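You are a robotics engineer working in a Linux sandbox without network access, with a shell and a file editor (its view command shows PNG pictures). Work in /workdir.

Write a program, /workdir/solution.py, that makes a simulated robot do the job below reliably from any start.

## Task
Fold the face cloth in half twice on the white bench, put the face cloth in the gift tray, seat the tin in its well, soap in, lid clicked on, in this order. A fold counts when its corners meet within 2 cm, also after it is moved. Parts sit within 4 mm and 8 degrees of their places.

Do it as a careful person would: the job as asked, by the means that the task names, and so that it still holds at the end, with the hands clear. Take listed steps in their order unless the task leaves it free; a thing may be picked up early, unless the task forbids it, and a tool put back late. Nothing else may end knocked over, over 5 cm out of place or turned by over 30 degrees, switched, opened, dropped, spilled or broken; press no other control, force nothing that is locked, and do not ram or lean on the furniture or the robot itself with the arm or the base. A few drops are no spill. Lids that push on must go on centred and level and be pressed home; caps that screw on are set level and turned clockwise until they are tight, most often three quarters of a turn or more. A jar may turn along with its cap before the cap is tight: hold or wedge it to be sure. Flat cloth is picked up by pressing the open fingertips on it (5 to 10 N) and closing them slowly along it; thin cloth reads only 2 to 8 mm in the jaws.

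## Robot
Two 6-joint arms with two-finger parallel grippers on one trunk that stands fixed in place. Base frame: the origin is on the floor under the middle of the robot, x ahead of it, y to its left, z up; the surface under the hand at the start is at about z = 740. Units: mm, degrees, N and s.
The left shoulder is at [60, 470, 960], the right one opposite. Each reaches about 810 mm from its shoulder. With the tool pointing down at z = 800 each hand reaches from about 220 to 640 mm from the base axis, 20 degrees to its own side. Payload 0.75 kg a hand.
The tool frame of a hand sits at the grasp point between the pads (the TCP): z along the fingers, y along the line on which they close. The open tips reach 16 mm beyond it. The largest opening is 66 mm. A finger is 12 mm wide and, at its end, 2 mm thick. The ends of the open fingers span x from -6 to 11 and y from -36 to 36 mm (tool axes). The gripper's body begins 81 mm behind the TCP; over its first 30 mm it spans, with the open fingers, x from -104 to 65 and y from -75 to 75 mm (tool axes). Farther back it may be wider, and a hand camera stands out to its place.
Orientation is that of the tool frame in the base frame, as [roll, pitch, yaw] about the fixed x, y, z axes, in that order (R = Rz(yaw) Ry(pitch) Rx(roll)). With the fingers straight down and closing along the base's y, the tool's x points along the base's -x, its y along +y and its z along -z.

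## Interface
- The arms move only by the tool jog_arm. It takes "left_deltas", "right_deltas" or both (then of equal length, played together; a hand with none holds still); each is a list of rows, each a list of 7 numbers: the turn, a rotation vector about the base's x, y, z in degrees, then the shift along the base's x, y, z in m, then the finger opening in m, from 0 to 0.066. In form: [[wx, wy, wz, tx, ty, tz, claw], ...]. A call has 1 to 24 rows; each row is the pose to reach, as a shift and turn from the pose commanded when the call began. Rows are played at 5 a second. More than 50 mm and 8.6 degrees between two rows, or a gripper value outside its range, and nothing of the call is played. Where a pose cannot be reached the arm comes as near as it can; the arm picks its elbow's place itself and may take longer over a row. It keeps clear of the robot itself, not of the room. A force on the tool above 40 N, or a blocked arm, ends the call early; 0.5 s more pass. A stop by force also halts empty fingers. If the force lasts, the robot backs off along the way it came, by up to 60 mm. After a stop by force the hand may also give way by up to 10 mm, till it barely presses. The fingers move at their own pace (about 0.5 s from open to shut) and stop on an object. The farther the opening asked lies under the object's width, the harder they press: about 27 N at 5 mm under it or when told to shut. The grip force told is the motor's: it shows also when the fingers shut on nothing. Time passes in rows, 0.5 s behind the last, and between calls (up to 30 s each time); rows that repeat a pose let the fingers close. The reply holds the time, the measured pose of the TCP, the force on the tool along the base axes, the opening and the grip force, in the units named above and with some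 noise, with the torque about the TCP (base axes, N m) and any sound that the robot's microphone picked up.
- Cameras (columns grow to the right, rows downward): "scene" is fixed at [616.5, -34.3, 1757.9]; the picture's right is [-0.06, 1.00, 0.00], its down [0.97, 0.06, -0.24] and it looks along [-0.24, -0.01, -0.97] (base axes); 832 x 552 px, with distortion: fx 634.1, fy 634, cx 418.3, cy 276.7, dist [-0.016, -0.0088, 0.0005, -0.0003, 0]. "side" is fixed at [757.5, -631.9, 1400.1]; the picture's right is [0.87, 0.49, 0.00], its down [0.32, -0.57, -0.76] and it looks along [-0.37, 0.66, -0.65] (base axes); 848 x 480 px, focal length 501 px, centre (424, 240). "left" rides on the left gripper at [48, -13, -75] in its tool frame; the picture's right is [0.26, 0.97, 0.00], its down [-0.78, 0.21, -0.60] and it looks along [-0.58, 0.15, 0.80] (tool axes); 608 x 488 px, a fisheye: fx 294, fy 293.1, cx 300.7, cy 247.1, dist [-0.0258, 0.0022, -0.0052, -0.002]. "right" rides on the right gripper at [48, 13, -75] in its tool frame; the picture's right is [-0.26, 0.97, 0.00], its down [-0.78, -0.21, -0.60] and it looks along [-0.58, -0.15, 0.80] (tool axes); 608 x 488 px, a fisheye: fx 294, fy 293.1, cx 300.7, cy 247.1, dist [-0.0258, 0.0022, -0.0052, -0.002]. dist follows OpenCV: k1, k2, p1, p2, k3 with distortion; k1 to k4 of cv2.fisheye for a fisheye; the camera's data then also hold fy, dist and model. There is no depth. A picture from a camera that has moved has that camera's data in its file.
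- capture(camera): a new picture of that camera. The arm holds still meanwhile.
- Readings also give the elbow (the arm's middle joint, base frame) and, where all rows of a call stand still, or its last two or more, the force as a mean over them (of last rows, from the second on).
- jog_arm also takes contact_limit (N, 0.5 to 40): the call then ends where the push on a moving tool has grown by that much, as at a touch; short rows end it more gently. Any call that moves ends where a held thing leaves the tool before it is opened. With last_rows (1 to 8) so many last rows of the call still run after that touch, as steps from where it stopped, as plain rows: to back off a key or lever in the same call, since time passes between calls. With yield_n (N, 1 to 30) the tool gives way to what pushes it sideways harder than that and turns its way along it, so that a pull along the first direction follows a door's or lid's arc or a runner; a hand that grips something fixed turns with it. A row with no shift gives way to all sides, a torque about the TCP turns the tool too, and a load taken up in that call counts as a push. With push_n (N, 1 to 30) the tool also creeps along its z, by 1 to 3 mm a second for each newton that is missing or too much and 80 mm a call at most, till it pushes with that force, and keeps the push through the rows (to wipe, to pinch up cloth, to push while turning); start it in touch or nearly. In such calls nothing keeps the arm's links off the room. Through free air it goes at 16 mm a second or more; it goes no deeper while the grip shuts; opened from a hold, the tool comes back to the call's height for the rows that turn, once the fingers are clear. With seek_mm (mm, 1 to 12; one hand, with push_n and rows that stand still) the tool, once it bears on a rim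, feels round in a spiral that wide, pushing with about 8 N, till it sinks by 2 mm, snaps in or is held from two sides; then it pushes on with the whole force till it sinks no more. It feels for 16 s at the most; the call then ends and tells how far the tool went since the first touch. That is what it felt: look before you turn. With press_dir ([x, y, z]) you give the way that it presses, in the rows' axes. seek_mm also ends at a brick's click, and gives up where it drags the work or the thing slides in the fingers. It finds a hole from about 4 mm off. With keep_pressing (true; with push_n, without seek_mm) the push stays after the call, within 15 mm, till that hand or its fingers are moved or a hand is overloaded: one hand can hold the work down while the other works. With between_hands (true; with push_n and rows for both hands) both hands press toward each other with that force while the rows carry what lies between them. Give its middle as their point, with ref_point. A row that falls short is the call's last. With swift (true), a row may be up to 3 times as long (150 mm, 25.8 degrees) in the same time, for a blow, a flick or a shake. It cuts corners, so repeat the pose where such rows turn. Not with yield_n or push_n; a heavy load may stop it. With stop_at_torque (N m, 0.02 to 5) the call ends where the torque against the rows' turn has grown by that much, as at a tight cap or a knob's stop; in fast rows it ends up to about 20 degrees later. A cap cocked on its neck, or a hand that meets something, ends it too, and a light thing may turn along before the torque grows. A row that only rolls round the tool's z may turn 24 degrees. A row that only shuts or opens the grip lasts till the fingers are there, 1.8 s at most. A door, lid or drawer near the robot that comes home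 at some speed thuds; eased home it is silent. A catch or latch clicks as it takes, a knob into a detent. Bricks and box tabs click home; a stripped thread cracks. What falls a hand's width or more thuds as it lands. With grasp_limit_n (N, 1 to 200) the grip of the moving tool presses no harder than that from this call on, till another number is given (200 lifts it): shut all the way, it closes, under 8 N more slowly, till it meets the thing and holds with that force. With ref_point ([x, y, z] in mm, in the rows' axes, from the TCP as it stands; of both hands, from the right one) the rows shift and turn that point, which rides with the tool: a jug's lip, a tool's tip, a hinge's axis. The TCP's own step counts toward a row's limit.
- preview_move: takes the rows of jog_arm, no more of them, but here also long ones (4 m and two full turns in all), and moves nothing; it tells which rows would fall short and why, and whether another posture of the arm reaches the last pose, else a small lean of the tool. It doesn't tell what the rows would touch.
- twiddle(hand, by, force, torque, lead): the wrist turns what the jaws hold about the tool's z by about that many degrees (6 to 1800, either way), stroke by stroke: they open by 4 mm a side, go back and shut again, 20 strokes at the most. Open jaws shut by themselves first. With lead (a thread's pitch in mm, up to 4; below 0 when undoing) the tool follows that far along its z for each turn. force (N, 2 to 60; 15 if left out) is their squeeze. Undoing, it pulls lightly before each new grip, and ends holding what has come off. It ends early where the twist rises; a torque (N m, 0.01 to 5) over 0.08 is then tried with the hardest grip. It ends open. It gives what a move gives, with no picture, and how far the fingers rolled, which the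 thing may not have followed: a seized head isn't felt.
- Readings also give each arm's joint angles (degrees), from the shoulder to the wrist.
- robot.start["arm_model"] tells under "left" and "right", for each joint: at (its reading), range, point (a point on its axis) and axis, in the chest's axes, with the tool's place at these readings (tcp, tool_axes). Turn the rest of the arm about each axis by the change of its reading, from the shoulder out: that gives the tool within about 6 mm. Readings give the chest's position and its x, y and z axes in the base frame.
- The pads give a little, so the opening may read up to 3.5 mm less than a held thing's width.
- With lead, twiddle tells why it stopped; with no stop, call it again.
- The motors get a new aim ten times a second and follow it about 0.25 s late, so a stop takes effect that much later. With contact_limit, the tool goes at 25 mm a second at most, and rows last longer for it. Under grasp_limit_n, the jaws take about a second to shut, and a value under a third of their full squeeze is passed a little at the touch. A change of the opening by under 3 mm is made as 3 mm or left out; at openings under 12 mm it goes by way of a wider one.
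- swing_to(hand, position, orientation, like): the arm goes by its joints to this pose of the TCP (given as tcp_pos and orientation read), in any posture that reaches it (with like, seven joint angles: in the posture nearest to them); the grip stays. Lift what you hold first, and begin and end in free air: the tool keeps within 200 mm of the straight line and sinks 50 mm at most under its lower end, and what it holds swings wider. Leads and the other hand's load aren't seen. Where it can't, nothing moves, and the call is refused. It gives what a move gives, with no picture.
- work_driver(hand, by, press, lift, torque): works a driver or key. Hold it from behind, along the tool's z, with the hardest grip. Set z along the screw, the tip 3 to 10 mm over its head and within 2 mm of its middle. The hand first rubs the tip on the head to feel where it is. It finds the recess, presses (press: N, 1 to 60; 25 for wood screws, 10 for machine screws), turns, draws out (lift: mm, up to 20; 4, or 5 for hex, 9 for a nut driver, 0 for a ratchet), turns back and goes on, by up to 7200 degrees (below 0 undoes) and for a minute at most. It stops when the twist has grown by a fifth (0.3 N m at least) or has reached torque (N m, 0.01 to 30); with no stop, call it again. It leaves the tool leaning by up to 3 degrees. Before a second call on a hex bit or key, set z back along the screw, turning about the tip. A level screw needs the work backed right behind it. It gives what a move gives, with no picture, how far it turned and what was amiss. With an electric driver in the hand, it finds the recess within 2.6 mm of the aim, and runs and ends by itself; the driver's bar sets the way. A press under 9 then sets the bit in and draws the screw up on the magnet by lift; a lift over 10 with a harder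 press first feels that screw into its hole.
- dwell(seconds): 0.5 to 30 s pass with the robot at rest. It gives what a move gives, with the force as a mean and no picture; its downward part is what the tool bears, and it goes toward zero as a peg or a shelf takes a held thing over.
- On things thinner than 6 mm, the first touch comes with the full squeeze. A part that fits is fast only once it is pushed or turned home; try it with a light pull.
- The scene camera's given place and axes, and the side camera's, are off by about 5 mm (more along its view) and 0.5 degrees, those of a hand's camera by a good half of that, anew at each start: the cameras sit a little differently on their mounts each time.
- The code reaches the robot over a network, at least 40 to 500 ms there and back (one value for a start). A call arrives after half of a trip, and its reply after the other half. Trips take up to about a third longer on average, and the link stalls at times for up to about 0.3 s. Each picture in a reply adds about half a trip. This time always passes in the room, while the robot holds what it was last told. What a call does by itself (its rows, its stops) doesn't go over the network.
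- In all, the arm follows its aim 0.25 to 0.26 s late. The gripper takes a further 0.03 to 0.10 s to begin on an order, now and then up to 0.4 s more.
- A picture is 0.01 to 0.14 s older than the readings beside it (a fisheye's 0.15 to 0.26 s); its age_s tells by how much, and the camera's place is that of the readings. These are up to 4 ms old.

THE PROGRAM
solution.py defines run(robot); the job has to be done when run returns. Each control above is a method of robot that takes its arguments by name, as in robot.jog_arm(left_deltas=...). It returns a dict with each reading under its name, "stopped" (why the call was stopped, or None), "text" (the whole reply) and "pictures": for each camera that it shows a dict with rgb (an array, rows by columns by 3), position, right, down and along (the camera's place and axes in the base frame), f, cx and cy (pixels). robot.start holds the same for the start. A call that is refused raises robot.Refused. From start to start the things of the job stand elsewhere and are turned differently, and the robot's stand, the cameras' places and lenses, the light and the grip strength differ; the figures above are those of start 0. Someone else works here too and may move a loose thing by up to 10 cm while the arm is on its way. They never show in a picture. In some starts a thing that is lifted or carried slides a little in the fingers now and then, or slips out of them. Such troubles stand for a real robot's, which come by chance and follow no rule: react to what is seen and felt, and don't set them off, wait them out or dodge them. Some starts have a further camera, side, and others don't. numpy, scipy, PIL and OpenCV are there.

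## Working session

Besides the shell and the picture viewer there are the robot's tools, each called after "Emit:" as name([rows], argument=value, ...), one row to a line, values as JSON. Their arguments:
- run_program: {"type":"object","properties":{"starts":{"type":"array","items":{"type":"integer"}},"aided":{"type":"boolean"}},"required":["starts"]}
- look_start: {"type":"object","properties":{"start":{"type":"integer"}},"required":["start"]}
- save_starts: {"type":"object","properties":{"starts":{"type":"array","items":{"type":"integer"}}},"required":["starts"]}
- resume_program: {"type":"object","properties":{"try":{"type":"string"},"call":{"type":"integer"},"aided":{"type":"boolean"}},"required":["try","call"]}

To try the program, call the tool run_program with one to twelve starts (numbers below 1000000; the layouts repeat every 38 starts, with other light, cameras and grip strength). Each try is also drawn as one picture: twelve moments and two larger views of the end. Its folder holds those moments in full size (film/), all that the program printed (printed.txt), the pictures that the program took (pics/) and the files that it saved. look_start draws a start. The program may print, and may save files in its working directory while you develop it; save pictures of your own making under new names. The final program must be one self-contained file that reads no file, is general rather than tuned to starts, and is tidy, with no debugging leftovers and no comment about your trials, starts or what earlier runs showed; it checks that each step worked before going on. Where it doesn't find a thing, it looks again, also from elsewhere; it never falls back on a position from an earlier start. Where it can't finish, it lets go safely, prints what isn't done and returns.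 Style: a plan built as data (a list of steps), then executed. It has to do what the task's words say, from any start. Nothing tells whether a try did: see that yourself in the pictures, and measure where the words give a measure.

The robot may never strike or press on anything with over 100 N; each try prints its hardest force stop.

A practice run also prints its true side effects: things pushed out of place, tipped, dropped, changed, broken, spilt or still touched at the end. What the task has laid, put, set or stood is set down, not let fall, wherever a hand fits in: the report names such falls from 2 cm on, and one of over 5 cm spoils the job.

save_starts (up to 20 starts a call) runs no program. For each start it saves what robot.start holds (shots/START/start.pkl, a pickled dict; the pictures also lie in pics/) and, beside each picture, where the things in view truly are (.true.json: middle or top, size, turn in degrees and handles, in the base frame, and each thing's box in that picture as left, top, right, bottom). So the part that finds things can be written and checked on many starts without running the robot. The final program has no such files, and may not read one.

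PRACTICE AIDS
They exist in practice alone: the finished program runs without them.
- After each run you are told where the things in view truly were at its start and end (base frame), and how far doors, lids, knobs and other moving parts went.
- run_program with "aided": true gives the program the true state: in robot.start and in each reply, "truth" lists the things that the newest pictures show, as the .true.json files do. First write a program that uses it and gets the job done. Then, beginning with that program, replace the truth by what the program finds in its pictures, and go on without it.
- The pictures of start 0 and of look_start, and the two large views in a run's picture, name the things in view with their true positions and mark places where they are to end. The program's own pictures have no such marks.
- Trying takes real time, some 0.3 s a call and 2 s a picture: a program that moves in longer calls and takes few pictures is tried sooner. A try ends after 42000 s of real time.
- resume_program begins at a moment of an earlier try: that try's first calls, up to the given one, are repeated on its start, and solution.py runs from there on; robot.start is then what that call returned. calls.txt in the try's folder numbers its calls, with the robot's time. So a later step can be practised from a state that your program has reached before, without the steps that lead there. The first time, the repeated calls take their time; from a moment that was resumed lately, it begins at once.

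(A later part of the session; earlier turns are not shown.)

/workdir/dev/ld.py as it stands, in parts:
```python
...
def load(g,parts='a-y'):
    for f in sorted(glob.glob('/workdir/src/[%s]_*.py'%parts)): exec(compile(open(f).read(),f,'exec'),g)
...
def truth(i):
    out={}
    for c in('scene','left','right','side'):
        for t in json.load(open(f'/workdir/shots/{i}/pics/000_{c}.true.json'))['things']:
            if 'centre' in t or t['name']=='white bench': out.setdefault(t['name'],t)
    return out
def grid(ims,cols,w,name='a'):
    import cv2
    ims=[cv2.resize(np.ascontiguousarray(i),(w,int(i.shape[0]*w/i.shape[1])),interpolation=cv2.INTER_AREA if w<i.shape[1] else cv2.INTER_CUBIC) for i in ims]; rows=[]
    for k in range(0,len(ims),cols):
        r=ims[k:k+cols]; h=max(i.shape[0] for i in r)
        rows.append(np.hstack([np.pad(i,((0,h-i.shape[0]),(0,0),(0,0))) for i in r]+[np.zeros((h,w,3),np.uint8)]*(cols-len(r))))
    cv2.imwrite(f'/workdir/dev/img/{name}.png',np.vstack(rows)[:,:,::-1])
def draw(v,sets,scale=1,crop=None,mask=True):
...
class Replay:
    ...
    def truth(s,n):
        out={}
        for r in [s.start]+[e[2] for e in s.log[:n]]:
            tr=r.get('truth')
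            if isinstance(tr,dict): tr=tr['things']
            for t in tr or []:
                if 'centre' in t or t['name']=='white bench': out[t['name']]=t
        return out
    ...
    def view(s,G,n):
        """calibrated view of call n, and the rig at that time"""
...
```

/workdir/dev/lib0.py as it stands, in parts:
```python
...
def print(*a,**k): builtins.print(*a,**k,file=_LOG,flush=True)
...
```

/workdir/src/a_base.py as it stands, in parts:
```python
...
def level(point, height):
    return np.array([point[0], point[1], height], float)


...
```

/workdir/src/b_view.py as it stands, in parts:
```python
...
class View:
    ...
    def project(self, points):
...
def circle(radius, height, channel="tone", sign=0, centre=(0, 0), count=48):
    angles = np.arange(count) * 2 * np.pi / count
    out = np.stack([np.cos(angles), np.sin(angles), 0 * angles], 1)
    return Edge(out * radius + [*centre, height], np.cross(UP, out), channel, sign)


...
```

```bash
cd /workdir; cat dev/hooks.py dev/x5.py dev/build.sh dev/mock.py dev/m5.py dev/ld.py; cat dev/t22.py dev/t23.py dev/t25.py dev/t18.py dev/pm.py; ls runs | tail -30
```

```text
# ---- dev hooks
import pickle, builtins, sys, traceback, time as _time
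np.set_printoptions(precision=1, suppress=True, linewidth=200)
_OUT = open('out.txt', 'w')
def note(*a): builtins.print(*a, file=_OUT, flush=True)
class Spy:
    def __init__(s, robot):
        s.robot, s.start, s.Refused, s.log, s.truth, s.time = robot, robot.start, robot.Refused, [], {}, 0
        s.take(robot.start)
    def take(s, r):
        tr = r.get('truth')
        if isinstance(tr, dict): tr = tr['things']
        for t in tr or []:
            if 'centre' in t or t['name'] == 'white bench': s.truth[t['name']] = t
        s.time = r.get('time', s.time)
    def __getattr__(s, name):
        def call(**k):
            r = getattr(s.robot, name)(**k); s.take(r)
            s.log.append((name, k, r))
            if name == 'capture': note(len(s.log), 'capture', k['camera'])
            else:
                hs = [h for h in HANDS if h + '_deltas' in k]
                note(len(s.log), name, 't', r.get('time'), {a: b for a, b in k.items() if 'deltas' not in a} or '',
                     *['%s n%d %s F%s w%s' % (h[0], len(k[h + '_deltas']), np.array(r[h + '_tcp_pos']), np.array(r[h + '_force']), r[h + '_grip_width']) for h in hs], r['stopped'] or '')
            return r
        return call
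LAYOUTS={(528, -172): 0, (504, -229): 1, (535, -55): 2, (547, -192): 3, (502, -126): 4, (569, -114): 5, (519, -187): 6, (561, -174): 7, (515, -216): 8, (456, -69): 9, (541, -204): 10, (516, -167): 11, (496, -126): 12, (450, -85): 13, (570, -78): 14, (480, -226): 15, (510, -221): 16, (486, -248): 17, (524, -122): 18, (516, -221): 19, (559, -143): 20, (504, -21): 21, (517, -96): 22, (467, -146): 23, (525, -134): 24, (550, -177): 25, (521, -64): 26, (471, -132): 27, (498, -128): 28, (501, -223): 29, (464, -2): 30, (434, -138): 31, (486, -108): 32, (501, -93): 33, (495, -196): 34, (539, -171): 35, (533, -148): 36, (532, -252): 37}
def layout():
    c=[t for t in (SPY.start['truth']['things'] if isinstance(SPY.start['truth'],dict) else SPY.start['truth']) if t['name']=='face cloth'][0]['centre']
    return LAYOUTS[min(LAYOUTS,key=lambda k:abs(k[0]-c[0])+abs(k[1]-c[1]))]
def run(robot):
    global SPY
    SPY = Spy(robot); job = Job(SPY); SPY.job = job; SPY.extra = {}
    try: experiment(job)
    except Exception: builtins.print(traceback.format_exc().split('\n')[-2][-200:]); note(traceback.format_exc())
    finally:
        for e in SPY.log:
            for p in e[2].get('pictures', {}).values(): p.pop('rgb', None)
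        cal = {h: (a.offsets, a.shift, a.mount) for h, a in job.rig.arms.items()}
        st = {**SPY.start, "pictures": {c: {k: v for k, v in p.items() if k != "rgb"} for c, p in SPY.start["pictures"].items()}}
        pickle.dump(dict(start=st, log=SPY.log, cal=cal, fixed=job.rig.fixed, tray=job.tray, extra=SPY.extra), open('log.pkl', 'wb'))
def prepare(job):
    calibrate_left(job); t=SPY.truth['gift tray']; SPY.W=job.tray@inverse(frame(level(t['centre'],740),turn(UP*t['yaw']))); SPY.W=frame(job.tray[:3,3]-level(t['centre'],740))
    calibrate_right(job); tcorners(); note('cal',job.rig.right.offsets,job.rig.right.shift,SPY.W[:3,3])
ORDER=[]
def tcorners():
    c=np.array(SPY.truth['face cloth']['own_corners'],float)
    if not ORDER:
        a=np.degrees(np.arctan2(*(c-c.mean(0))[:,[1,0]].T)); ORDER.extend(int(np.argmin(np.abs(wrapped(a-t)))) for t in (135,-135,-45,45))
    return place(SPY.W,c[ORDER])
def I(a): return ' '.join('%d'%round(x) for x in np.ravel(a))
Q=dict(depth=22,lane=20,roll=14,low=1.5,order=0,over=10,inset=50)
def probe(job,tag,data=None):
    rig=job.rig
    for c in {'down1':['left','right'],'down2':['right'],'pinch3':['left'],'down3':['left'],'carried':['scene'],'push':['left'],'walled':['scene']}.get(tag,[]): rig.look(c)
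    c=tcorners(); tips={h:place(a.pose,FINGERTIPS) for h,a in rig.arms.items()}
    SPY.extra.setdefault('probe',[]).append((tag,len(SPY.log),c,tips,{h:a.width for h,a in rig.arms.items()},data,SPY.truth['face cloth']['top_z']))
    note('##',tag,c.round().tolist(),tips)
    if tag in('fold1','fold2','squared','carried','nudged','walled'): print(tag,*[I((c[k]-c[3])[:2]) if tag!='fold1' else I((c[k]-c[3-k])[:2]) for k in ((0,1) if tag=='fold1' else (0,1,2))],'' if tag=='fold1' else '=%d z%d'%(np.linalg.norm(c[:,None,:2]-c[:,:2],axis=2).max(),np.ptp(c[:,2])),sep='|')
def nudge(job,outline,corner,out,side,floor):
    rig,arm=job.rig,job.rig.left
    p=level(edge_point(outline,corner-side*Q['lane'],out),floor+Q['low'])
    best=None
    for s in (1,-1):
        az=azimuth_of(out)-90*s
        if abs(wrapped(az-arm.toward(p)))>125: continue
        for lean in range(0,46):
          for sg in (1,-1):
            path=[tool_pose(q,az,lean*sg,-s*Q['roll'],FINGERTIPS) for q in (p+out*18+UP*50,p+out*18,p-out*(Q['depth']-3))]
            if best is None or lean<best[0]:
                if all(arm.reaches(x) for x in path): best=(lean,path)
    if best is None and Q['roll']>0: Q['roll']-=5; return nudge(job,outline,corner,out,side,floor)
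    path=best[1]; path=[moved(x,UP*6*np.sin(np.radians(best[0]))) for x in path]
    rig.follow({'left':path[:1]},opening=0)
    rig.go({'left':[moved(path[1],UP*2)]},within=1.5,step=15,hold=1)
    rig.follow({'left':[path[1],path[2]]},step=6,hold=1)
    probe(job,'push',(p,path[2]))
    rig.follow({'left':[moved(path[2],out*12+UP*4),moved(path[2],out*14+UP*60)]},step=15)
def square(job,tag,turned,floor):
    outline=job.survey_cloth(floor-BENCH+10); corners=corners_of(outline); probe(job,tag,corners)
    k=3 if not turned else 0; c=corners[k]; a,b=unit(c-corners[k-1]),unit(c-corners[(k+1)%4])
    for out,side in ((a,b),(b,a))[::1-2*Q['order']]: nudge(job,outline,c,out,side,floor)
def wall(job):
    rig,arm=job.rig,job.rig.left
    outline=job.survey_cloth(15); corners=corners_of(outline); probe(job,'nudged',corners)
    s=-1 if P['turn3'] else 1; c=place(inverse(job.tray),corners[0 if P['turn3'] else 3])
    inset=np.array([1,-s,0])*Q['inset']
    a=level(place(job.tray,c+inset),BENCH+27); b=level(place(job.tray,np.array([-145-Q['over'],s*(105+Q['over']),0])+inset),BENCH+27)
    az=arm.toward(a); lean=arm.least_lean(lambda l:[tool_pose(q+UP*30,az,l,0,FINGERTIPS) for q in(a,b)])
    A,B=(tool_pose(q,az,lean,0,FINGERTIPS) for q in(a,b))
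    rig.follow({'left':[moved(A,UP*60)]},opening=24); rig.go({'left':[moved(A,UP*12)]},within=2,hold=1)
    rig.follow({'left':[A]},step=6); press=dict(push_n=4,press_dir=[0,0,-1])
    for _ in range(4):
        h=arm.pose[2,3]; rig.grip(['left'],24,3,**press)
        if h-arm.pose[2,3]<1.5: break
    d=level(B[:3,3]-arm.pose[:3,3],0)
    rig.jog({'left':[[0.,0.,0.,*map(float,d*k/12/1000),.024] for k in list(range(1,13))+[12,12]]},**press)
    probe(job,'push',(b,B))
    rig.follow({'left':[moved(arm.pose,UP*70)]},step=15); job.park(); probe(job,'walled')
def experiment(job):
    V={0:dict(turn3=90),2:dict(wide1=8,turn3=90,order=1),12:dict(wide1=14,turn3=90,depth=30),9:dict(wide1=8,turn3=90,depth=30,lane=28),13:dict(wide1=14,turn3=90,lane=14),26:dict(wide1=8,roll=4,turn3=90),21:dict(wide1=14,turn3=90,over=18),31:dict(turn3=90,over=18,depth=30)}.get(layout(),{})
    P.update(V); Q.update(V); print(V)
    prepare(job); fold_away(job); fold_across(job); square(job,'fold2',False,BENCH); carry_cloth(job); square(job,'x',P['turn3'],BENCH+5); wall(job)
#!/bin/bash
# build.sh [experiment]  -> solution.py
cd /workdir
if [ -n "$1" ]; then cat src/[a-y]_*.py dev/hooks.py dev/$1.py > solution.py; else cat src/[a-z]_*.py > solution.py; fi
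python3 -m py_compile solution.py && python3 dev/lint.py && wc -l solution.py
"""Kinematic stand-in: follows commands exactly; pictures are those of the start."""
import pickle, numpy as np, copy
class Refused(Exception): pass
class Mock:
    Refused=Refused
    def __init__(s,G,n):
        s.G=G; s.start=pickle.load(open('/workdir/shots/%d/start.pkl'%n,'rb')); s.arms={h:G['Arm'](h,s.start) for h in G['HANDS']}
        s.state=dict(s.start); s.time=0; s.worst=[]; s.calls=0
    def jog_arm(s,**k):
        G=s.G; s.calls+=1
        for h,a in s.arms.items():
            rows=k.get(h+'_deltas')
            if rows is None: continue
            assert 1<=len(rows)<=24
            p0=a.forward(a.joints)[0]; last=p0
            for r in rows:
                p=G['nudged'](p0,np.r_[np.array(r[3:6])*1000,r[:3]]); g=G['step_between'](last,p); last=p
                if np.linalg.norm(g[:3])>50 or np.linalg.norm(g[3:])>8.6 or not 0<=r[6]<=0.066: raise Refused('row too long')
                a.joints=a.backward(p,a.joints); e=np.linalg.norm(G['step_between'](a.forward(a.joints)[0],p))
                out=np.maximum(a.limits[:,0]-a.joints,a.joints-a.limits[:,1])
                if e>1 or out.max()>-2 or abs(a.joints[4])<14: s.worst.append((s.calls,h,round(e),int(out.argmax()),round(out.max()),round(a.joints[4]),p[:3,3].round().tolist()))
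            p=a.forward(a.joints)[0]; R=p[:3,:3]; q=np.zeros(7); q[a.moving]=a.joints
            s.state.update({h+'_joint angles':q,h+'_tcp_pos':p[:3,3],h+'_grip_width':max(rows[-1][6]*1000,5),h+'_force':[0,0,10.],
              h+'_orientation':np.degrees([np.arctan2(R[2,1],R[2,2]),-np.arcsin(R[2,0]),np.arctan2(R[1,0],R[0,0])])})
            n=len(rows)
        s.time+=n/5+.5; return {**s.state,'time':s.time,'stopped':None,'pictures':{},'text':''}
    def capture(s,camera):
        G=s.G; pic=dict(s.start['pictures'][camera])
        if camera in s.arms:
            a=s.arms[camera]; p=a.forward(a.joints)[0]@a.stated_mount; pic.update(position=p[:3,3],right=p[:3,0],down=p[:3,1],along=p[:3,2])
        return {'pictures':{camera:pic},'stopped':None}
import sys,json,traceback; sys.path.insert(0,'/workdir/dev'); from mock import *
import os; os.chdir('/tmp')
G={}; exec(open('/workdir/solution.py').read(),G); globals().update({k:v for k,v in G.items() if k[0]!='_'})
G['probe']=G['note']=lambda *a,**k:None; P['turn3']=90
def rect(c,w,h,az=0):
    P=[c+heading(az)*a*w/2+heading(az+90)*b*h/2 for a,b in((-1,1),(-1,-1),(1,-1),(1,1),(-1,1))]
    return np.vstack([np.linspace(p,q,int(np.linalg.norm(q-p)),endpoint=False) for p,q in zip(P,P[1:])])
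for n in map(int,sys.argv[1:]) if sys.argv[1:] else range(38):
    m=Mock(G,n); job=Job(m)
    try:
        job.park(); job.scene=job.rig.look('scene'); job.tray=find_tray(job.scene,[15,15,8,.5,.5,5]).pose
        T=json.load(open('/workdir/shots/%d/pics/000_scene.true.json'%n))['things']
        pts=np.vstack([np.array(t['centre'])-[0,30,0] for t in T if 'centre' in t and t['name'] in('soap tin','soap tin lid','round soap')]+[np.array(t['centre'])-[0,135,0] for t in T if 'centre' in t and t['name']=='tin board']+[place(job.tray,(151,-111,0))])
        G['clutter']=lambda v:pts
        C=np.array([t for t in T if t['name']=='face cloth'][0]['own_corners'],float); o0=rect(C.mean(0),303,303,(azimuth_of(C[1]-C[0])+45)%90-45)
        e,r=bench_edges(job.scene,o0); ll=max(min(20,pts[:,1].min()-30),r+320); far=max(e+190,460)
        o1=rect(np.array([far-76,ll-151,743]),152,302); o2=rect(np.array([far-76,ll-76,743]),152,152); o3=rect(place(job.tray,(COMPARTMENT_X,0,10)),152,152,azimuth_of(job.tray[:3,0])+90)
        G['cloth_outline']=lambda v,h=3:o1; G['cloth_end']=lambda *a:0
        for f,o in((fold_away,o0),(fold_across,o1),(lambda j:square(j,'',False,740),o2),(carry_cloth,o2),(lambda j:square(j,'',True,745),o3),(wall,o3)):
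            job.survey_cloth=lambda h=3,o=o:(job.park(),o)[1]; f(job)
        print('%d:%d,%d'%(n,e,ll),m.worst[:1] or '',end=' ')
    except Exception: print('\n',n,[l.strip()[17:60] for l in traceback.format_exc().split('\n') if 'line' in l][1:4],traceback.format_exc().split('\n')[-2])
import glob,pickle,json,sys,time
import numpy as np
np.set_printoptions(precision=2,suppress=True,linewidth=200)
def load(g,parts='a-y'):
    for f in sorted(glob.glob('/workdir/src/[%s]_*.py'%parts)): exec(compile(open(f).read(),f,'exec'),g)
def start(i): return pickle.load(open(f'/workdir/shots/{i}/start.pkl','rb'))
def truth(i):
    out={}
    for c in('scene','left','right','side'):
        for t in json.load(open(f'/workdir/shots/{i}/pics/000_{c}.true.json'))['things']:
            if 'centre' in t or t['name']=='white bench': out.setdefault(t['name'],t)
    return out
def grid(ims,cols,w,name='a'):
    import cv2
    ims=[cv2.resize(np.ascontiguousarray(i),(w,int(i.shape[0]*w/i.shape[1])),interpolation=cv2.INTER_AREA if w<i.shape[1] else cv2.INTER_CUBIC) for i in ims]; rows=[]
    for k in range(0,len(ims),cols):
        r=ims[k:k+cols]; h=max(i.shape[0] for i in r)
        rows.append(np.hstack([np.pad(i,((0,h-i.shape[0]),(0,0),(0,0))) for i in r]+[np.zeros((h,w,3),np.uint8)]*(cols-len(r))))
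    cv2.imwrite(f'/workdir/dev/img/{name}.png',np.vstack(rows)[:,:,::-1])
def draw(v,sets,scale=1,crop=None,mask=True):
    import cv2
    im=v.rgb.copy()
    if mask: im[v.clear==0]=im[v.clear==0]*0.6+[70,0,70]
    im=cv2.resize(im.astype(np.uint8),None,fx=scale,fy=scale,interpolation=cv2.INTER_CUBIC)
    for P,col in sets:
        for p in v.project(P).reshape(-1,3-1): cv2.circle(im,(int(round((p[0]+.5)*scale-.5)),int(round((p[1]+.5)*scale-.5))),1,col,-1)
    if crop is not None:
        c=v.project(crop[0])*scale; r=crop[1]*scale; im=np.pad(im,((r,r),(r,r),(0,0))); im=im[int(c[1]):int(c[1])+2*r,int(c[0]):int(c[0])+2*r]
    return im
class Replay:
    class Refused(Exception): pass
    def __init__(s,run):
        import cv2,re
        s.dir='/workdir/runs/'+run; s.d=pickle.load(open(s.dir+'/log.pkl','rb')); s.log=s.d['log']; s.n=0
        s.start=s.d.get('start') or start(int(re.search(r'start(\d+)',run).group(1)))
        for c,p in s.start['pictures'].items():
            if 'rgb' not in p: p['rgb']=s.rgb(0,c)
    def rgb(s,n,c):
        import cv2
        fs=[f for f in sorted(glob.glob(s.dir+'/pics/*.png')) if '/000_' not in f]
        f=fs[s.captures().index(n)] if n else f'{s.dir}/pics/000_{c}.png'; assert c in f.split('/')[-1]
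        return cv2.imread(f)[:,:,::-1].copy()
    def reply(s,n):
        r=dict(s.log[n-1][2]); r['pictures']={c:{**p,'rgb':s.rgb(n,c)} for c,p in r.get('pictures',{}).items()}; return r
    def __getattr__(s,name):
        def call(**k):
            s.n+=1; assert s.log[s.n-1][0]==name,(s.n,name,s.log[s.n-1][0]); return s.reply(s.n)
        return call
    def truth(s,n):
        out={}
        for r in [s.start]+[e[2] for e in s.log[:n]]:
            tr=r.get('truth')
            if isinstance(tr,dict): tr=tr['things']
            for t in tr or []:
                if 'centre' in t or t['name']=='white bench': out[t['name']]=t
        return out
    def captures(s,cam=None): return [i+1 for i,e in enumerate(s.log) if e[0]=='capture' and cam in (None,e[1]['camera'])]
    def view(s,G,n):
        """calibrated view of call n, and the rig at that time"""
        rig=G['Rig'](s); rig.fixed=s.d['fixed']
        for h,a in rig.arms.items(): a.offsets,a.shift,a.mount=s.d['cal'][h]
        for e in s.log[:n][::-1]:
            if 'time' in e[2]:
                for a in rig.arms.values(): a.read(e[2])
                break
        s.n=n-1; return rig.look(s.log[n-1][1]['camera']),rig
def scatter(x,y,c=None,title='',w=300,h=240,lines=False):
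    import cv2
    im=np.full((h,w,3),255,np.uint8); x,y=np.asarray(x,float),np.asarray(y,float)
    lo=np.array([x.min(),y.min()]); hi=np.array([x.max(),y.max()]); sp=np.maximum(hi-lo,1e-6)
    f=lambda a,b:(int(10+(a-lo[0])/sp[0]*(w-20)),int(h-22-(b-lo[1])/sp[1]*(h-44)))
    cv2.line(im,f(lo[0],0),f(hi[0],0),(200,200,200)); cv2.line(im,f(0,lo[1]),f(0,hi[1]),(200,200,200))
    for i in range(len(x)):
        u=0 if c is None else float(np.clip(c[i],-1,1)); cv2.circle(im,f(x[i],y[i]),2,(int(120+135*u),int(120-120*abs(u)),int(120-135*u)) if abs(u)<.88 else ((255,0,0) if u>0 else (0,0,255)),-1)
    cv2.putText(im,'%s y %.2f..%.2f'%(title,lo[1],hi[1]),(4,13),0,.42,(0,0,0)); cv2.putText(im,'x %.2f..%.2f'%(lo[0],hi[0]),(4,h-5),0,.42,(0,0,0)); cv2.rectangle(im,(0,0),(w-1,h-1),(0,0,0)); return im
from ld import *
load(globals())
I=lambda a:' '.join('%3d'%round(x) for x in np.ravel(a))
for run in sorted(glob.glob('runs/%s_*'%sys.argv[1])):
  R=Replay(run[5:]); pr={p[0]:p for p in R.d['extra'].get('probe',[])}
  if 'pinch3' not in pr: continue
  t0=pr['pinch3'][3]['left']
  for tag in sys.argv[2].split(','):
    if tag not in pr: continue
    _,n,c,tips,w,data,top=pr[tag]; t=tips['left']; rot=np.eye(3)
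    if tag in('squared','fold2'): t=level(t0,740)
    if tag=='carried': t=level(pr['down3'][3]['left'],745)
    if tag in('over3','down3','carried'): rot=turn(UP*(azimuth_of(R.d['tray'][:3,0])+90+float(sys.argv[3])))
    print('%2s %-7s'%(run.split('start')[1],tag),*[I((c[k]-t)@rot) for k in (3,0,1,2)],'w %.1f z %d'%(w['left'],tips['left'][2]-740),sep='|')
from ld import *
load(globals())
rows=[]
for pat in sys.argv[1:]:
 for run in sorted(glob.glob('runs/%s_*'%pat)):
  R=Replay(run[5:]); pr={p[0]:p for p in R.d['extra'].get('probe',[])}
  if 'fold1' not in pr: continue
  rig=Rig(R)
  for h,a in rig.arms.items(): a.offsets,a.shift,a.mount=R.d['cal'][h]
  T=R.truth(0); W=R.d['tray'][:3,3]-level(T['gift tray']['centre'],740)
  c=np.array(T['face cloth']['own_corners'],float)+W; an=np.degrees(np.arctan2(*(c-c.mean(0))[:,[1,0]].T)); c=c[[int(np.argmin(np.abs(wrapped(an-t)))) for t in (135,-135,-45,45)]]
  ac=unit(c[0]-c[1]); ah=np.cross(ac,UP)
  cl=[i for i,e in enumerate(R.log) if 'grasp_limit_n' in e[1]][:2]
  for k,(h,i) in enumerate(zip(HANDS,cl)):
    a=rig.arms[h]; t=[]
    for j in (i-1,i): a.read(R.log[j][2]); t.append(place(a.pose,FINGERTIPS)-c[k])
    w0=a.width; d=pr['down1']; f=pr['fold1'][2]; tip=d[3][h]; dr=pr['drag']
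    unroll=(f[k]-tip); e=f[k]-f[3-k]
    rows.append([int(pat),int(run.split('start')[1]),k,t[0]@ah,t[1]@ah,-SIDE[h]*t[0]@ac,-SIDE[h]*t[1]@ac,t[1][2],w0,pr['lift1'][4][h],d[4][h],np.linalg.norm(dr[2][3-k]-dr[3][h]),(tip-d[2][3-k])[0],unroll[0],SIDE[h]*unroll[1],e[0],e[1]])
A=np.array(rows); np.save('/tmp/A.npy',A)
print('run st h | in0 in1 lat0 lat1 z | w0 w1 w2 | dist tip-far unroll lat | ex ey')
for r in A[np.argsort(A[:,10])]: print('%2d %2d %d|%3.0f %3.0f %3.0f %3.0f %2.0f|%4.1f %3.1f %3.1f|%3.0f %3.0f %3.0f %3.0f|%3.0f %3.0f'%tuple(r))
from ld import *
load(globals())
rows=[]
for pat in sys.argv[1:]:
 for run in sorted(glob.glob('runs/%s_*'%pat)):
  R=Replay(run[5:]); pr={p[0]:p for p in R.d['extra'].get('probe',[])}
  if 'fold2' not in pr: continue
  rig=Rig(R)
  for h,a in rig.arms.items(): a.offsets,a.shift,a.mount=R.d['cal'][h]
  c=pr['fold1'][2]; ac=unit(level(c[3]-c[2],0)); ah=np.cross(ac,UP); B=np.array([ah,ac,UP]).T
  i=[i for i,e in enumerate(R.log) if 'grasp_limit_n' in e[1] and i>pr['fold1'][1]][0]
  a=rig.right; t=[]
  for j in (i-1,i): a.read(R.log[j][2]); t.append((place(a.pose,FINGERTIPS)-c[2])@B)
  d=pr['down2']; f=pr['fold2'][2]; tip=d[3]['right']
  rows.append([int(pat),int(run.split('start')[1]),*t[1],((c[1]-c[2])@B)[1],a.width,d[4]['right'],*((tip-c[3])@B),*((d[2][3]-c[3])@B)[:2],*((f[3]-d[2][3])@B)[:2],*((f[2]-tip)@B)[:2],*((f[1]-tip)@B)[:2],*((f[2]-f[3])@B)[:2]])
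A=np.array(rows)
print('run st|pinch-c2 xyz|c1y|w0 w|tip-c3|c3 moved| c3 on release|c2-tip|c1-tip|c2-c3')
for r in A[np.argsort(A[:,7])]: print('%2d %2d|%3.0f %2.0f %2.0f|%2.0f|%4.1f %3.1f|%3.0f %3.0f %2.0f|%3.0f %3.0f|%2.0f %2.0f|%3.0f %3.0f|%3.0f %3.0f|%3.0f %3.0f'%tuple(r))
from ld import *
load(globals())
tags=sys.argv[2].split(',')
I=lambda a:' '.join('%4d'%round(x) for x in np.ravel(a))
for run in sorted(glob.glob('runs/%s_*'%sys.argv[1])):
  R=Replay(run[5:]); pr={p[0]:p for p in R.d['extra'].get('probe',[])}; o=[]
  for tag in tags:
    if tag not in pr: continue
    _,n,c,tips,w,data,top=pr[tag]
    if tag in('lift1','drag','down1'): o+=['c0-L'+I(c[0]-tips['left']),'c1-R'+I(c[1]-tips['right']),'L-c3'+I(tips['left']-c[3]),'R-c2'+I(tips['right']-c[2]),'w %.1f %.1f'%(w['left'],w['right'])]
    if tag=='down1': o+=['c3,c2 moved'+I((c-pr['drag'][2])[[3,2],:2])]
    if tag in('lift2','down2'): o+=['c1-R'+I(c[1]-tips['right']),'c2-R'+I(c[2]-tips['right']),'R-c3'+I(tips['right']-c[3]),'w %.1f'%w['right']]
    if tag=='fold1': o+=['=>'+I(c[0]-c[3]),I(c[1]-c[2])]
    if tag in('fold2','carried'): o+=['=>'+I(c[0]-c[3]),I(c[1]-c[3]),I(c[2]-c[3])]
    if tag in('pinch3','lift3','over3','down3'): o+=[I(c[k]-tips['left']) for k in (3,0,1,2)]+['w %.1f'%w['left']]
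  print('%2s'%run.split('start')[1],*o,sep='|')
# pm.py cols width run:tag[:cam] ...   montage of the pictures taken at probes
from ld import *
import cv2
ims=[]
for a in sys.argv[3:]:
    run,tag,*cam=a.split(':'); R=Replay(run); pr=R.d['extra']['probe']
    for t in tag.split(','):
      for p in pr:
        if p[0]!=t: continue
        n=p[1]; got=[]
        while n>0 and R.log[n-1][0]=='capture': got.insert(0,n); n-=1
        for n in got:
            c=R.log[n-1][1]['camera']
            if cam and c not in cam[0].split(','): continue
            im=R.rgb(n,c)
            if c in('scene','side'):
                G={}; load(G,'ab'); pic=R.reply(n)['pictures'][c]; v=G['View'](pic,G['stated_pose'](pic)); q=v.project(p[2].mean(0)).astype(int); r=110 if c=='side' else 130
                im=np.pad(im,((r,r),(r,r),(0,0)))[q[1]+r//5:q[1]+2*r-r//5,q[0]:q[0]+2*r]; im=cv2.resize(im,(608,488),interpolation=cv2.INTER_CUBIC)
            else: im=cv2.resize(im[20:380,80:528],(608,488))
            im=np.clip(255*(im/255.)**.8,0,255).astype(np.uint8)
            cv2.putText(im,'%s %s %s'%(run.split('start')[1],t,c),(5,22),0,.8,(255,0,0),2); ims.append(im)
grid(ims,int(sys.argv[1]),int(sys.argv[2]))
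011_start17
011_start2
011_start21
011_start31
011_start5
011_start9
012_start0
012_start15
012_start17
012_start2
012_start21
012_start37
012_start5
012_start9
013_start0
013_start15
013_start17
013_start2
013_start21
013_start37
013_start5
013_start9
014_start0
014_start12
014_start13
014_start2
014_start21
014_start26
014_start31
014_start9
```

View /workdir/start0/pics/000_scene.png

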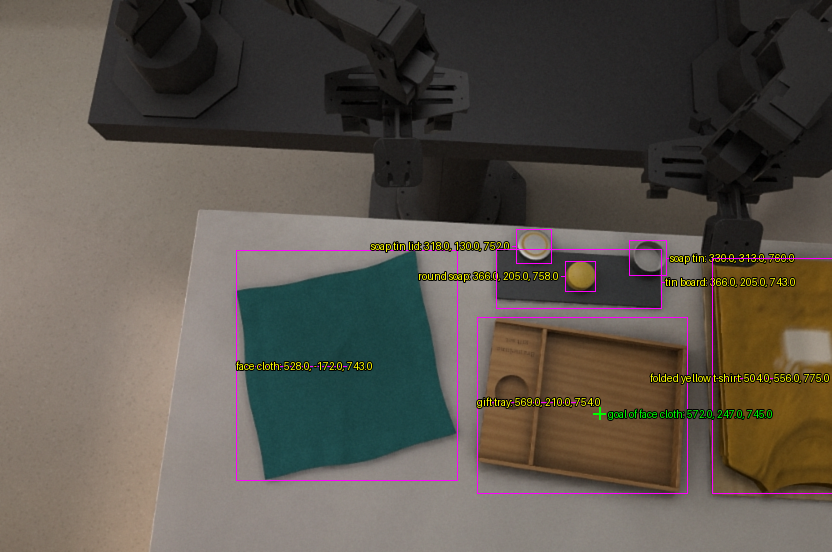

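```bash
cd /workdir; export PYTHONPATH=dev; python3 dev/t22.py 014 squared,pinch3,lift3,down3,carried 90 2>&1 | head -40; python3 dev/t25.py 014
```

```text
Traceback (most recent call last):
  File "/workdir/dev/t22.py", line 2, in <module>
    load(globals())
    ~~~~^^^^^^^^^^^
  File "/workdir/dev/ld.py", line 5, in load
    for f in sorted(glob.glob('/workdir/src/[%s]_*.py'%parts)): exec(compile(open(f).read(),f,'exec'),g)
                                                                ~~~~^^^^^^^^^^^^^^^^^^^^^^^^^^^^^^^^^^^^
  File "/workdir/src/a_base.py", line 9, in <module>
    import cv2
ModuleNotFoundError: No module named 'cv2'Traceback (most recent call last):
  File "/workdir/dev/t25.py", line 2, in <module>
    load(globals())
    ~~~~^^^^^^^^^^^
  File "/workdir/dev/ld.py", line 5, in load
    for f in sorted(glob.glob('/workdir/src/[%s]_*.py'%parts)): exec(compile(open(f).read(),f,'exec'),g)
                                                                ~~~~^^^^^^^^^^^^^^^^^^^^^^^^^^^^^^^^^^^^
  File "/workdir/src/a_base.py", line 9, in <module>
    import cv2
ModuleNotFoundError: No module named 'cv2'
```

```bash
cd /workdir; echo $PYTHONPATH; python3 dev/t22.py 014 squared,pinch3,lift3,down3,carried 90 2>&1 | head -40; python3 dev/t25.py 014
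```

```text
 0 squared| 26  21   3| 37  16  10| 17  29  10| 33  18  17|w 0.0 z 228
 0 pinch3 | 20  16   4| 35   9  17| 17   9  10| 34   9  29|w 10.9 z 10
 0 lift3  | 18  14   8| 31   3  22| 15   8  13| 32   3  34|w 9.1 z 161
 0 down3  | 20  14   8| 37   7  16| 17   8  13| 37  13  28|w 9.1 z 30
 0 carried| 26  52   3| 48  31  12| 17  45  13| 38  34  22|w 39.8 z 223
12 squared| 34  20   3| 37  29   8| 39  29  14| 38  28  22|w 0.0 z 234
12 pinch3 | 21  16  -7| 35  13   3| 37  18  17| 33  18  30|w 12.5 z 10
12 lift3  | 22  16  -6| 34  12   5| 37  14  17| 31  15  34|w 10.6 z 158
12 down3  | 17  16  -9| 26  16   0| 29  20  11| 32  21  28|w 10.6 z 22
12 carried| 44  34   3| 48  45   7| 53  38  13| 50  39  19|w 39.5 z 224
13 squared| 24  23   3| 33  24   8| 23  31  13| 35  22  16|w 0.0 z 230
13 pinch3 | 22  12  -6| 29  18   9| 23  19  11| 42   2  36|w 15.0 z 12
13 lift3  | 21  11  -6| 30  15   9| 24  14  12| 40   0  36|w 12.0 z 157
13 down3  | 21   6 -10| 27  14   7| 22  14  11| 42  -6  36|w 11.1 z 29
13 carried| 26  46   3| 39  44   6| 27  49  13| 46  33  13|w 40.0 z 223
 2 squared| 31  11   3| 41  11   9| 33  30   3| 35  19  19|w 0.0 z 233
 2 pinch3 | 26   7   2| 40  12  12| 30  17   0| 35  -1  35|w 11.2 z 11
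 2 lift3  | 27   6   3| 41   9  14| 30  16   4| 35  -1  35|w 9.2 z 159
 2 down3  | 24   6  -2| 40   4  10| 28  12   1| 35   0  32|w 9.0 z 28
 2 carried| 34  32   5| 48  17   9| 35  45   3| 44  31  20|w 40.0 z 221
21 squared| 35  13   3| 24  23   8| 36  30   9| 37  26  17|w 0.0 z 236
21 pinch3 | 29   3   9| 17   5   8| 29  15  12| 36   3  45|w 11.5 z 10
21 lift3  | 27   4  13| 15   6  10| 27  16  15| 29   4  49|w 9.4 z 158
21 down3  | 27   7   8| 12   7   7| 26  18  11| 37  10  43|w 9.2 z 29
21 carried| 19  50   3| 23  41   8| 28  54   9| 30  52  18|w 40.2 z 225
26 squared| 27  27   3| 37  31   8| 39  33  13| 40  25  20|w 0.0 z 237
26 pinch3 | 25   4   0| 33  15  15| 32  16  28| 33   1  48|w 13.5 z 9
26 lift3  | 25   6   4| 29  15  21| 28  16  33| 25   1  52|w 11.6 z 155
26 down3  | 18   5  -3| 24  16  11| 26  20  21| 29   3  45|w 11.1 z 29
26 carried|-16  72   3| 15  64   4| 12  58  12| 21  53  31|w 40.2 z 222
31 squared| 31  22   3| 38  21   8| 28  38  13| 33  25  18|w 0.0 z 231
31 pinch3 | 22  17   7| 32  14  14| 24  18  15| 27  16  37|w 9.7 z 12
31 lift3  | 22  15  11| 30  12  19| 23  15  20| 24  12  42|w 8.6 z 161
31 down3  | 24  10   6| 32   6  14| 26  11  16| 31   9  39|w 8.3 z 32
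31 carried| 15  57   3| 39  40   6| 30  50  12| 38  37  16|w 40.3 z 219
 9 squared| 25  22   3| 17  32   6| 31  31   6| 40  30  15|w 0.0 z 230
 9 pinch3 | 21   3   7| 15   6   3| 29  13   8| 38   2  45|w 12.6 z 11
 9 lift3  | 20   1  10| 14   4   5| 27  12  13| 32   4  48|w 11.0 z 157
 9 down3  | 22   8   1| 10   5   3| 24  15   6| 39  11  41|w 9.6 z 30
 9 carried| 15  51   3| 18  43   8| 29  48   8| 40  48  11|w 39.7 z 218
run st|pinch-c2 xyz|c1y|w0 w|tip-c3|c3 moved| c3 on release|c2-tip|c1-tip|c2-c3
14 21|-74 24 -1|16| 7.4 5.7|-76 -31 21| -0 -12| 0  0| 73  34| 72  35| -2  15
14 31|-67 23 -2|12| 7.6 5.8|-67 -43 18| -0 -10| 0  0| 66  38| 62  50| -1   5
14  2|-76 22  0| 5| 8.4 5.9|-76 -36 20|  3 -11| 1 -0| 78  34| 74  44| -2   9
14  9|-77 18 -1|16| 7.4 6.1|-78 -33 20| -0 -12| 0  0| 80  31| 73  32|  3  10
14 26|-76 24 -0|12| 7.8 6.2|-71 -37 18| -3 -12| 0  0| 74  27| 72  32|  6   2
14  0|-71 21  0| 6| 8.6 6.5|-73 -44 19| -4 -11| 0  0| 70  32| 55  41|  1  -1
14 12|-70 23  2|16| 8.4 6.5|-75 -38 19| -7 -16| 0  0| 70  32| 74  32|  3  10
14 13|-74 25  2| 8| 9.1 6.6|-74 -40 19| -9  -7| 0  0| 73  33| 59  42|  8  -0
```

```bash
cd /workdir; python3 dev/pm.py 3 440 014_start12:pinch3,down3,carried 014_start21:pinch3,down3,carried 014_start26:pinch3,down3,carried
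```

```text
(no output)
```

View /workdir/dev/img/a.png

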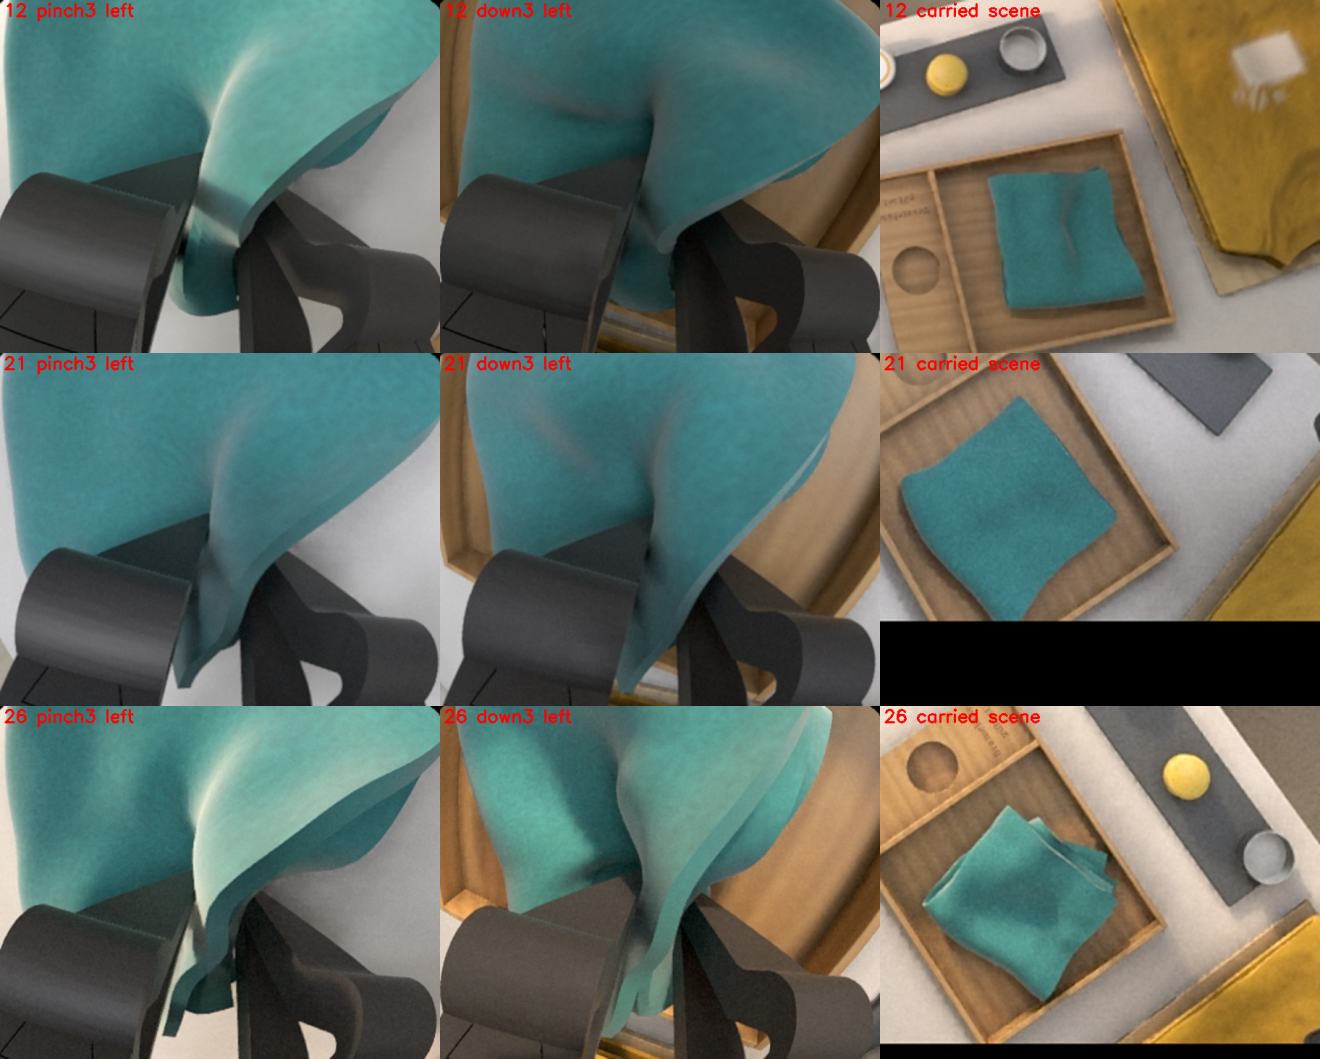

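```bash
cd /workdir; python3 dev/t23.py 011 014
```

```text
run st h | in0 in1 lat0 lat1 z | w0 w1 w2 | dist tip-far unroll lat | ex ey
11  9 1|  4   6  19  20 -2| 2.6 2.2 2.2|266 -29  16   8|-13  19
11  9 0|  8  11  18  20  2| 5.9 2.4 2.4|254 -33  14  22|-18   7
14 21 0|  9  13  18  19  2| 2.7 2.4 2.4|253 -31  17  17|-14  13
14  9 0|  7  10  17  19  2| 5.8 2.4 2.4|253 -33  16  18|-15  10
11 15 0|  4   8  18  21  2| 2.8 2.5 2.5|255 -30  21  15| -9   5
14 13 1|  3   6  20  22  0| 6.6 2.6 2.5|271 -32  19  12|-12   7
14  0 1|  4   7  21  22 -1| 2.6 2.6 2.6|262 -27  12  21|-16   5
11  0 1|  5   9  22  22 -1| 5.2 2.6 2.6|259 -31  15  19|-16   4
14  2 1|  2   5  21  22 -1| 7.9 2.6 2.6|251 -36  34  21| -1   5
11 15 1| -0   2  18  20  4| 8.5 2.7 2.7|252 -39  13  11|-20  12
14  2 0|  5   7  13  16  1| 6.2 2.9 2.9|248 -26  33   5|  4   0
14  9 1|  6   7  18  20 -2| 6.7 3.0 3.0|253 -29  25  11| -5  16
11  5 0|  5   9  15  17  2| 3.8 3.5 3.5|247 -29  35  10|  6  -3
14 31 1|  8  12  17  19 -2| 3.6 3.6 3.6|252 -33  32  15|  0  12
11 21 0| 10  13  19  20  2| 7.3 3.8 3.6|245 -33  41   4|  9  -7
11 17 1|  3   7  19  18  2| 3.6 3.6 3.6|254 -35  25  10| -2  17
11  2 1|  5   8  21  21 -1| 6.4 3.7 3.7|248 -33  43   8|  7  21
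11  2 0|  7  11  16  18  2| 3.7 3.7 3.7|239 -34  23  23| -9   9
14 26 1|  4   8  21  23 -1| 3.5 3.5 3.8|251 -36  35  10| -1  12
14 12 0| 10  16  20  22  2| 4.2 3.8 3.8|238 -29  32  27|  1  10
14  0 0| 11  17  15  16  2| 6.8 3.9 3.9|245 -27  32  10|  5  -5
11 17 0|  8  13  17  20 -0| 6.3 3.9 3.9|249 -35  40  18|  3   6
11 31 1|  7  10  16  18 -2| 4.0 4.0 4.0|249 -32  34  11|  2  13
14 12 1|  7  10  19  20  1| 4.2 4.2 4.2|245 -30  31  -4|  3  16
14 31 0| 12  16  19  21  2| 5.4 5.4 5.0|246 -30  34  14|  4  -1
14 26 0|  6  10  13  15  0| 6.2 5.1 5.1|248 -27  36  12|  5   3
11 21 1|  8  11  18  19 -3| 5.9 5.5 5.3|251 -31  36   5|  5  24
11 31 0| 11  16  20  22  2| 5.8 5.4 5.4|247 -28  25  19| -3   4
11  0 0| 10  16  15  18  2| 6.2 5.5 5.5|243 -20  23  15|  2   0
14 13 0| 10  16  11  14  3| 6.6 6.2 6.4|250 -30  36  11|  6   3
14 21 1|  8  12  19  20 -3| 6.6 6.6 6.4|248 -33  36  10|  3  16
11  5 1|  1   6  20  21 -0| 6.8 6.8 6.8|254 -34  34   8|  0  19
```

```bash
cd /workdir; cat > dev/t26.py <<'E'
from ld import *
load(globals())
ims=[]
for run in sorted(glob.glob('runs/%s_*'%sys.argv[1]))[:6]:
  R=Replay(run[5:]); pr={p[0]:p for p in R.d['extra'].get('probe',[])}
  d=pr['down2']; v,rig=R.view(globals(),d[1])
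  im=draw(v,[(d[2][3:],(255,0,0)),(d[2][2:3],(0,0,255)),(d[2][0:1],(255,255,0)),(d[2][1:2],(255,0,255))],mask=False)
  for k,col in enumerate([(255,255,0),(255,0,255),(0,0,255),(255,0,0)]): cv2.circle(im,tuple(v.project(d[2][k]).astype(int).tolist()),5,col,2)
  ims.append(im[:400,40:568])
grid(ims,3,440)
E
python3 dev/t26.py 014
```

```text
(no output)
```

View /workdir/dev/img/a.png

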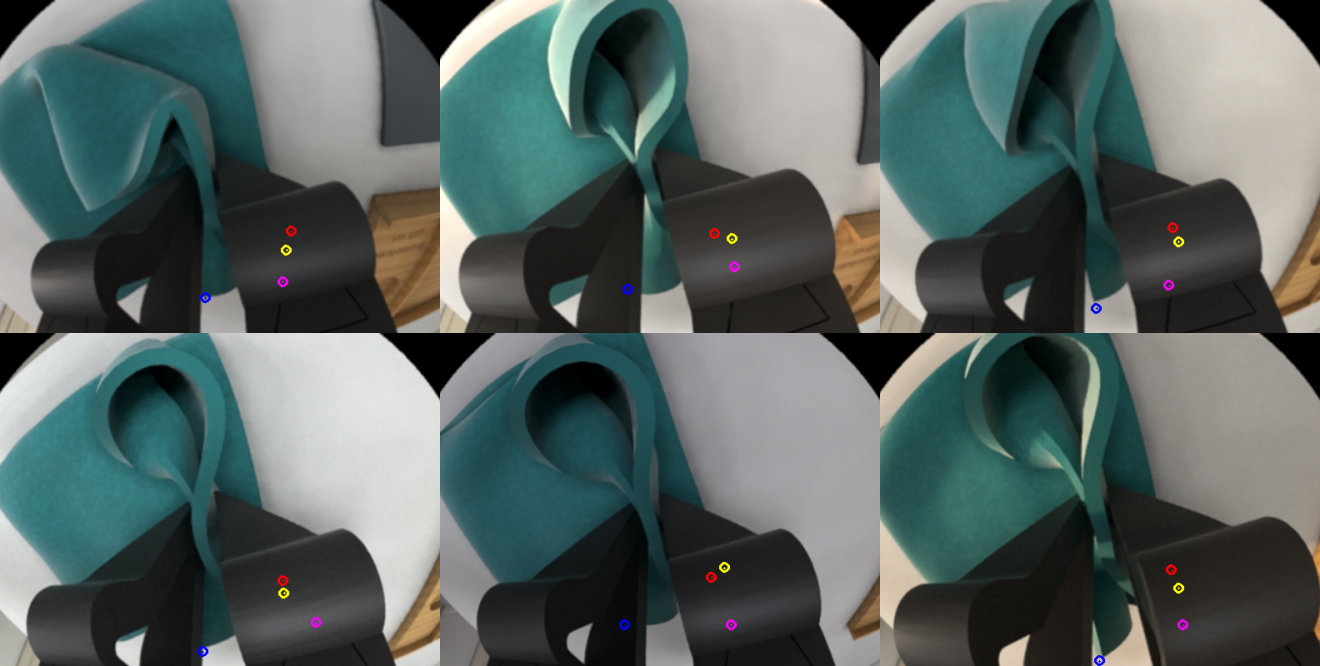

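```bash
cd /workdir; cat > dev/t27.py <<'E'
from ld import *
load(globals())
I=lambda a:' '.join('%3d'%round(x) for x in np.ravel(a))
for pat in sys.argv[1:]:
 for run in sorted(glob.glob('runs/%s_*'%pat)):
  R=Replay(run[5:]); pr={p[0]:p for p in R.d['extra'].get('probe',[])}
  if 'down2' not in pr: continue
  T=R.truth(0); W=R.d['tray'][:3,3]-level(T['gift tray']['centre'],740); c=pr['fold1'][2]; out=[]
  for n in range(pr['lift2'][1]-1,pr['down2'][1]+1):
    k=np.array(R.truth(n)['face cloth']['own_corners'],float)+W
    k=k[np.argmin(np.linalg.norm(k-c[3],axis=1))]; out.append(I((k-c[3])[:2]))
  print(run[5:],*out,sep='|')
E
python3 dev/t27.py 011 014
```

```text
011_start0|  7 -26|  7 -26|  6 -23|  2 -12|  2 -12|  2 -12
011_start15| -8 -19| -8 -19| -7 -16|  1 -12|  0  -9| -2  -9| -2  -9| -2  -9
011_start17|  5 -21|  5 -21|  5 -18|  4 -14|  1 -11|  1 -10|  1 -10|  1 -10
011_start2| -1 -10|  0 -10|  1  -8|  5  -8|  5  -8|  5  -8
011_start21|  1 -26|  1 -26| -1 -21|  1 -13|  0 -12|  0 -12|  0 -12
011_start31|  2 -18|  2 -18|  1 -15| -4  -9| -7  -4| -8  -3| -8   0| -8   0| -8   0| -8   0
011_start5|  1 -27|  1 -27| -3 -18| -3 -17| -6 -10| -6 -10| -6 -10
011_start9|-13 -20|-13 -21|-14 -16|  3 -16|  3 -16|  3 -16
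014_start0|  2 -15|  4 -25|  4 -25| -3 -11| -3 -11
014_start12|  7  -7|  7 -20|  6 -21| -1 -13| -5 -10| -5  -7| -4  -6| -4  -6
014_start13|  2 -14|  4 -23|  3 -20| -1 -14| -1  -6| -3  -5| -3  -5| -3  -5
014_start2|  3 -13|  6 -24|  7 -23|  6 -18|  6 -18|  3 -12|  3 -12|  3 -11|  3 -11
014_start21|  0 -15|-13 -13|-13 -14| -1 -12| -1 -12
014_start26|  0 -14|  1 -23|  0 -24| -1 -15| -3 -12| -3 -12
014_start31|  1 -15|  3 -20|  3 -20|  0 -10|  0 -10
014_start9|  0 -17|-14 -15|-14 -16|  0 -21| -2 -18| -2 -18| -1 -13| -1 -12
```

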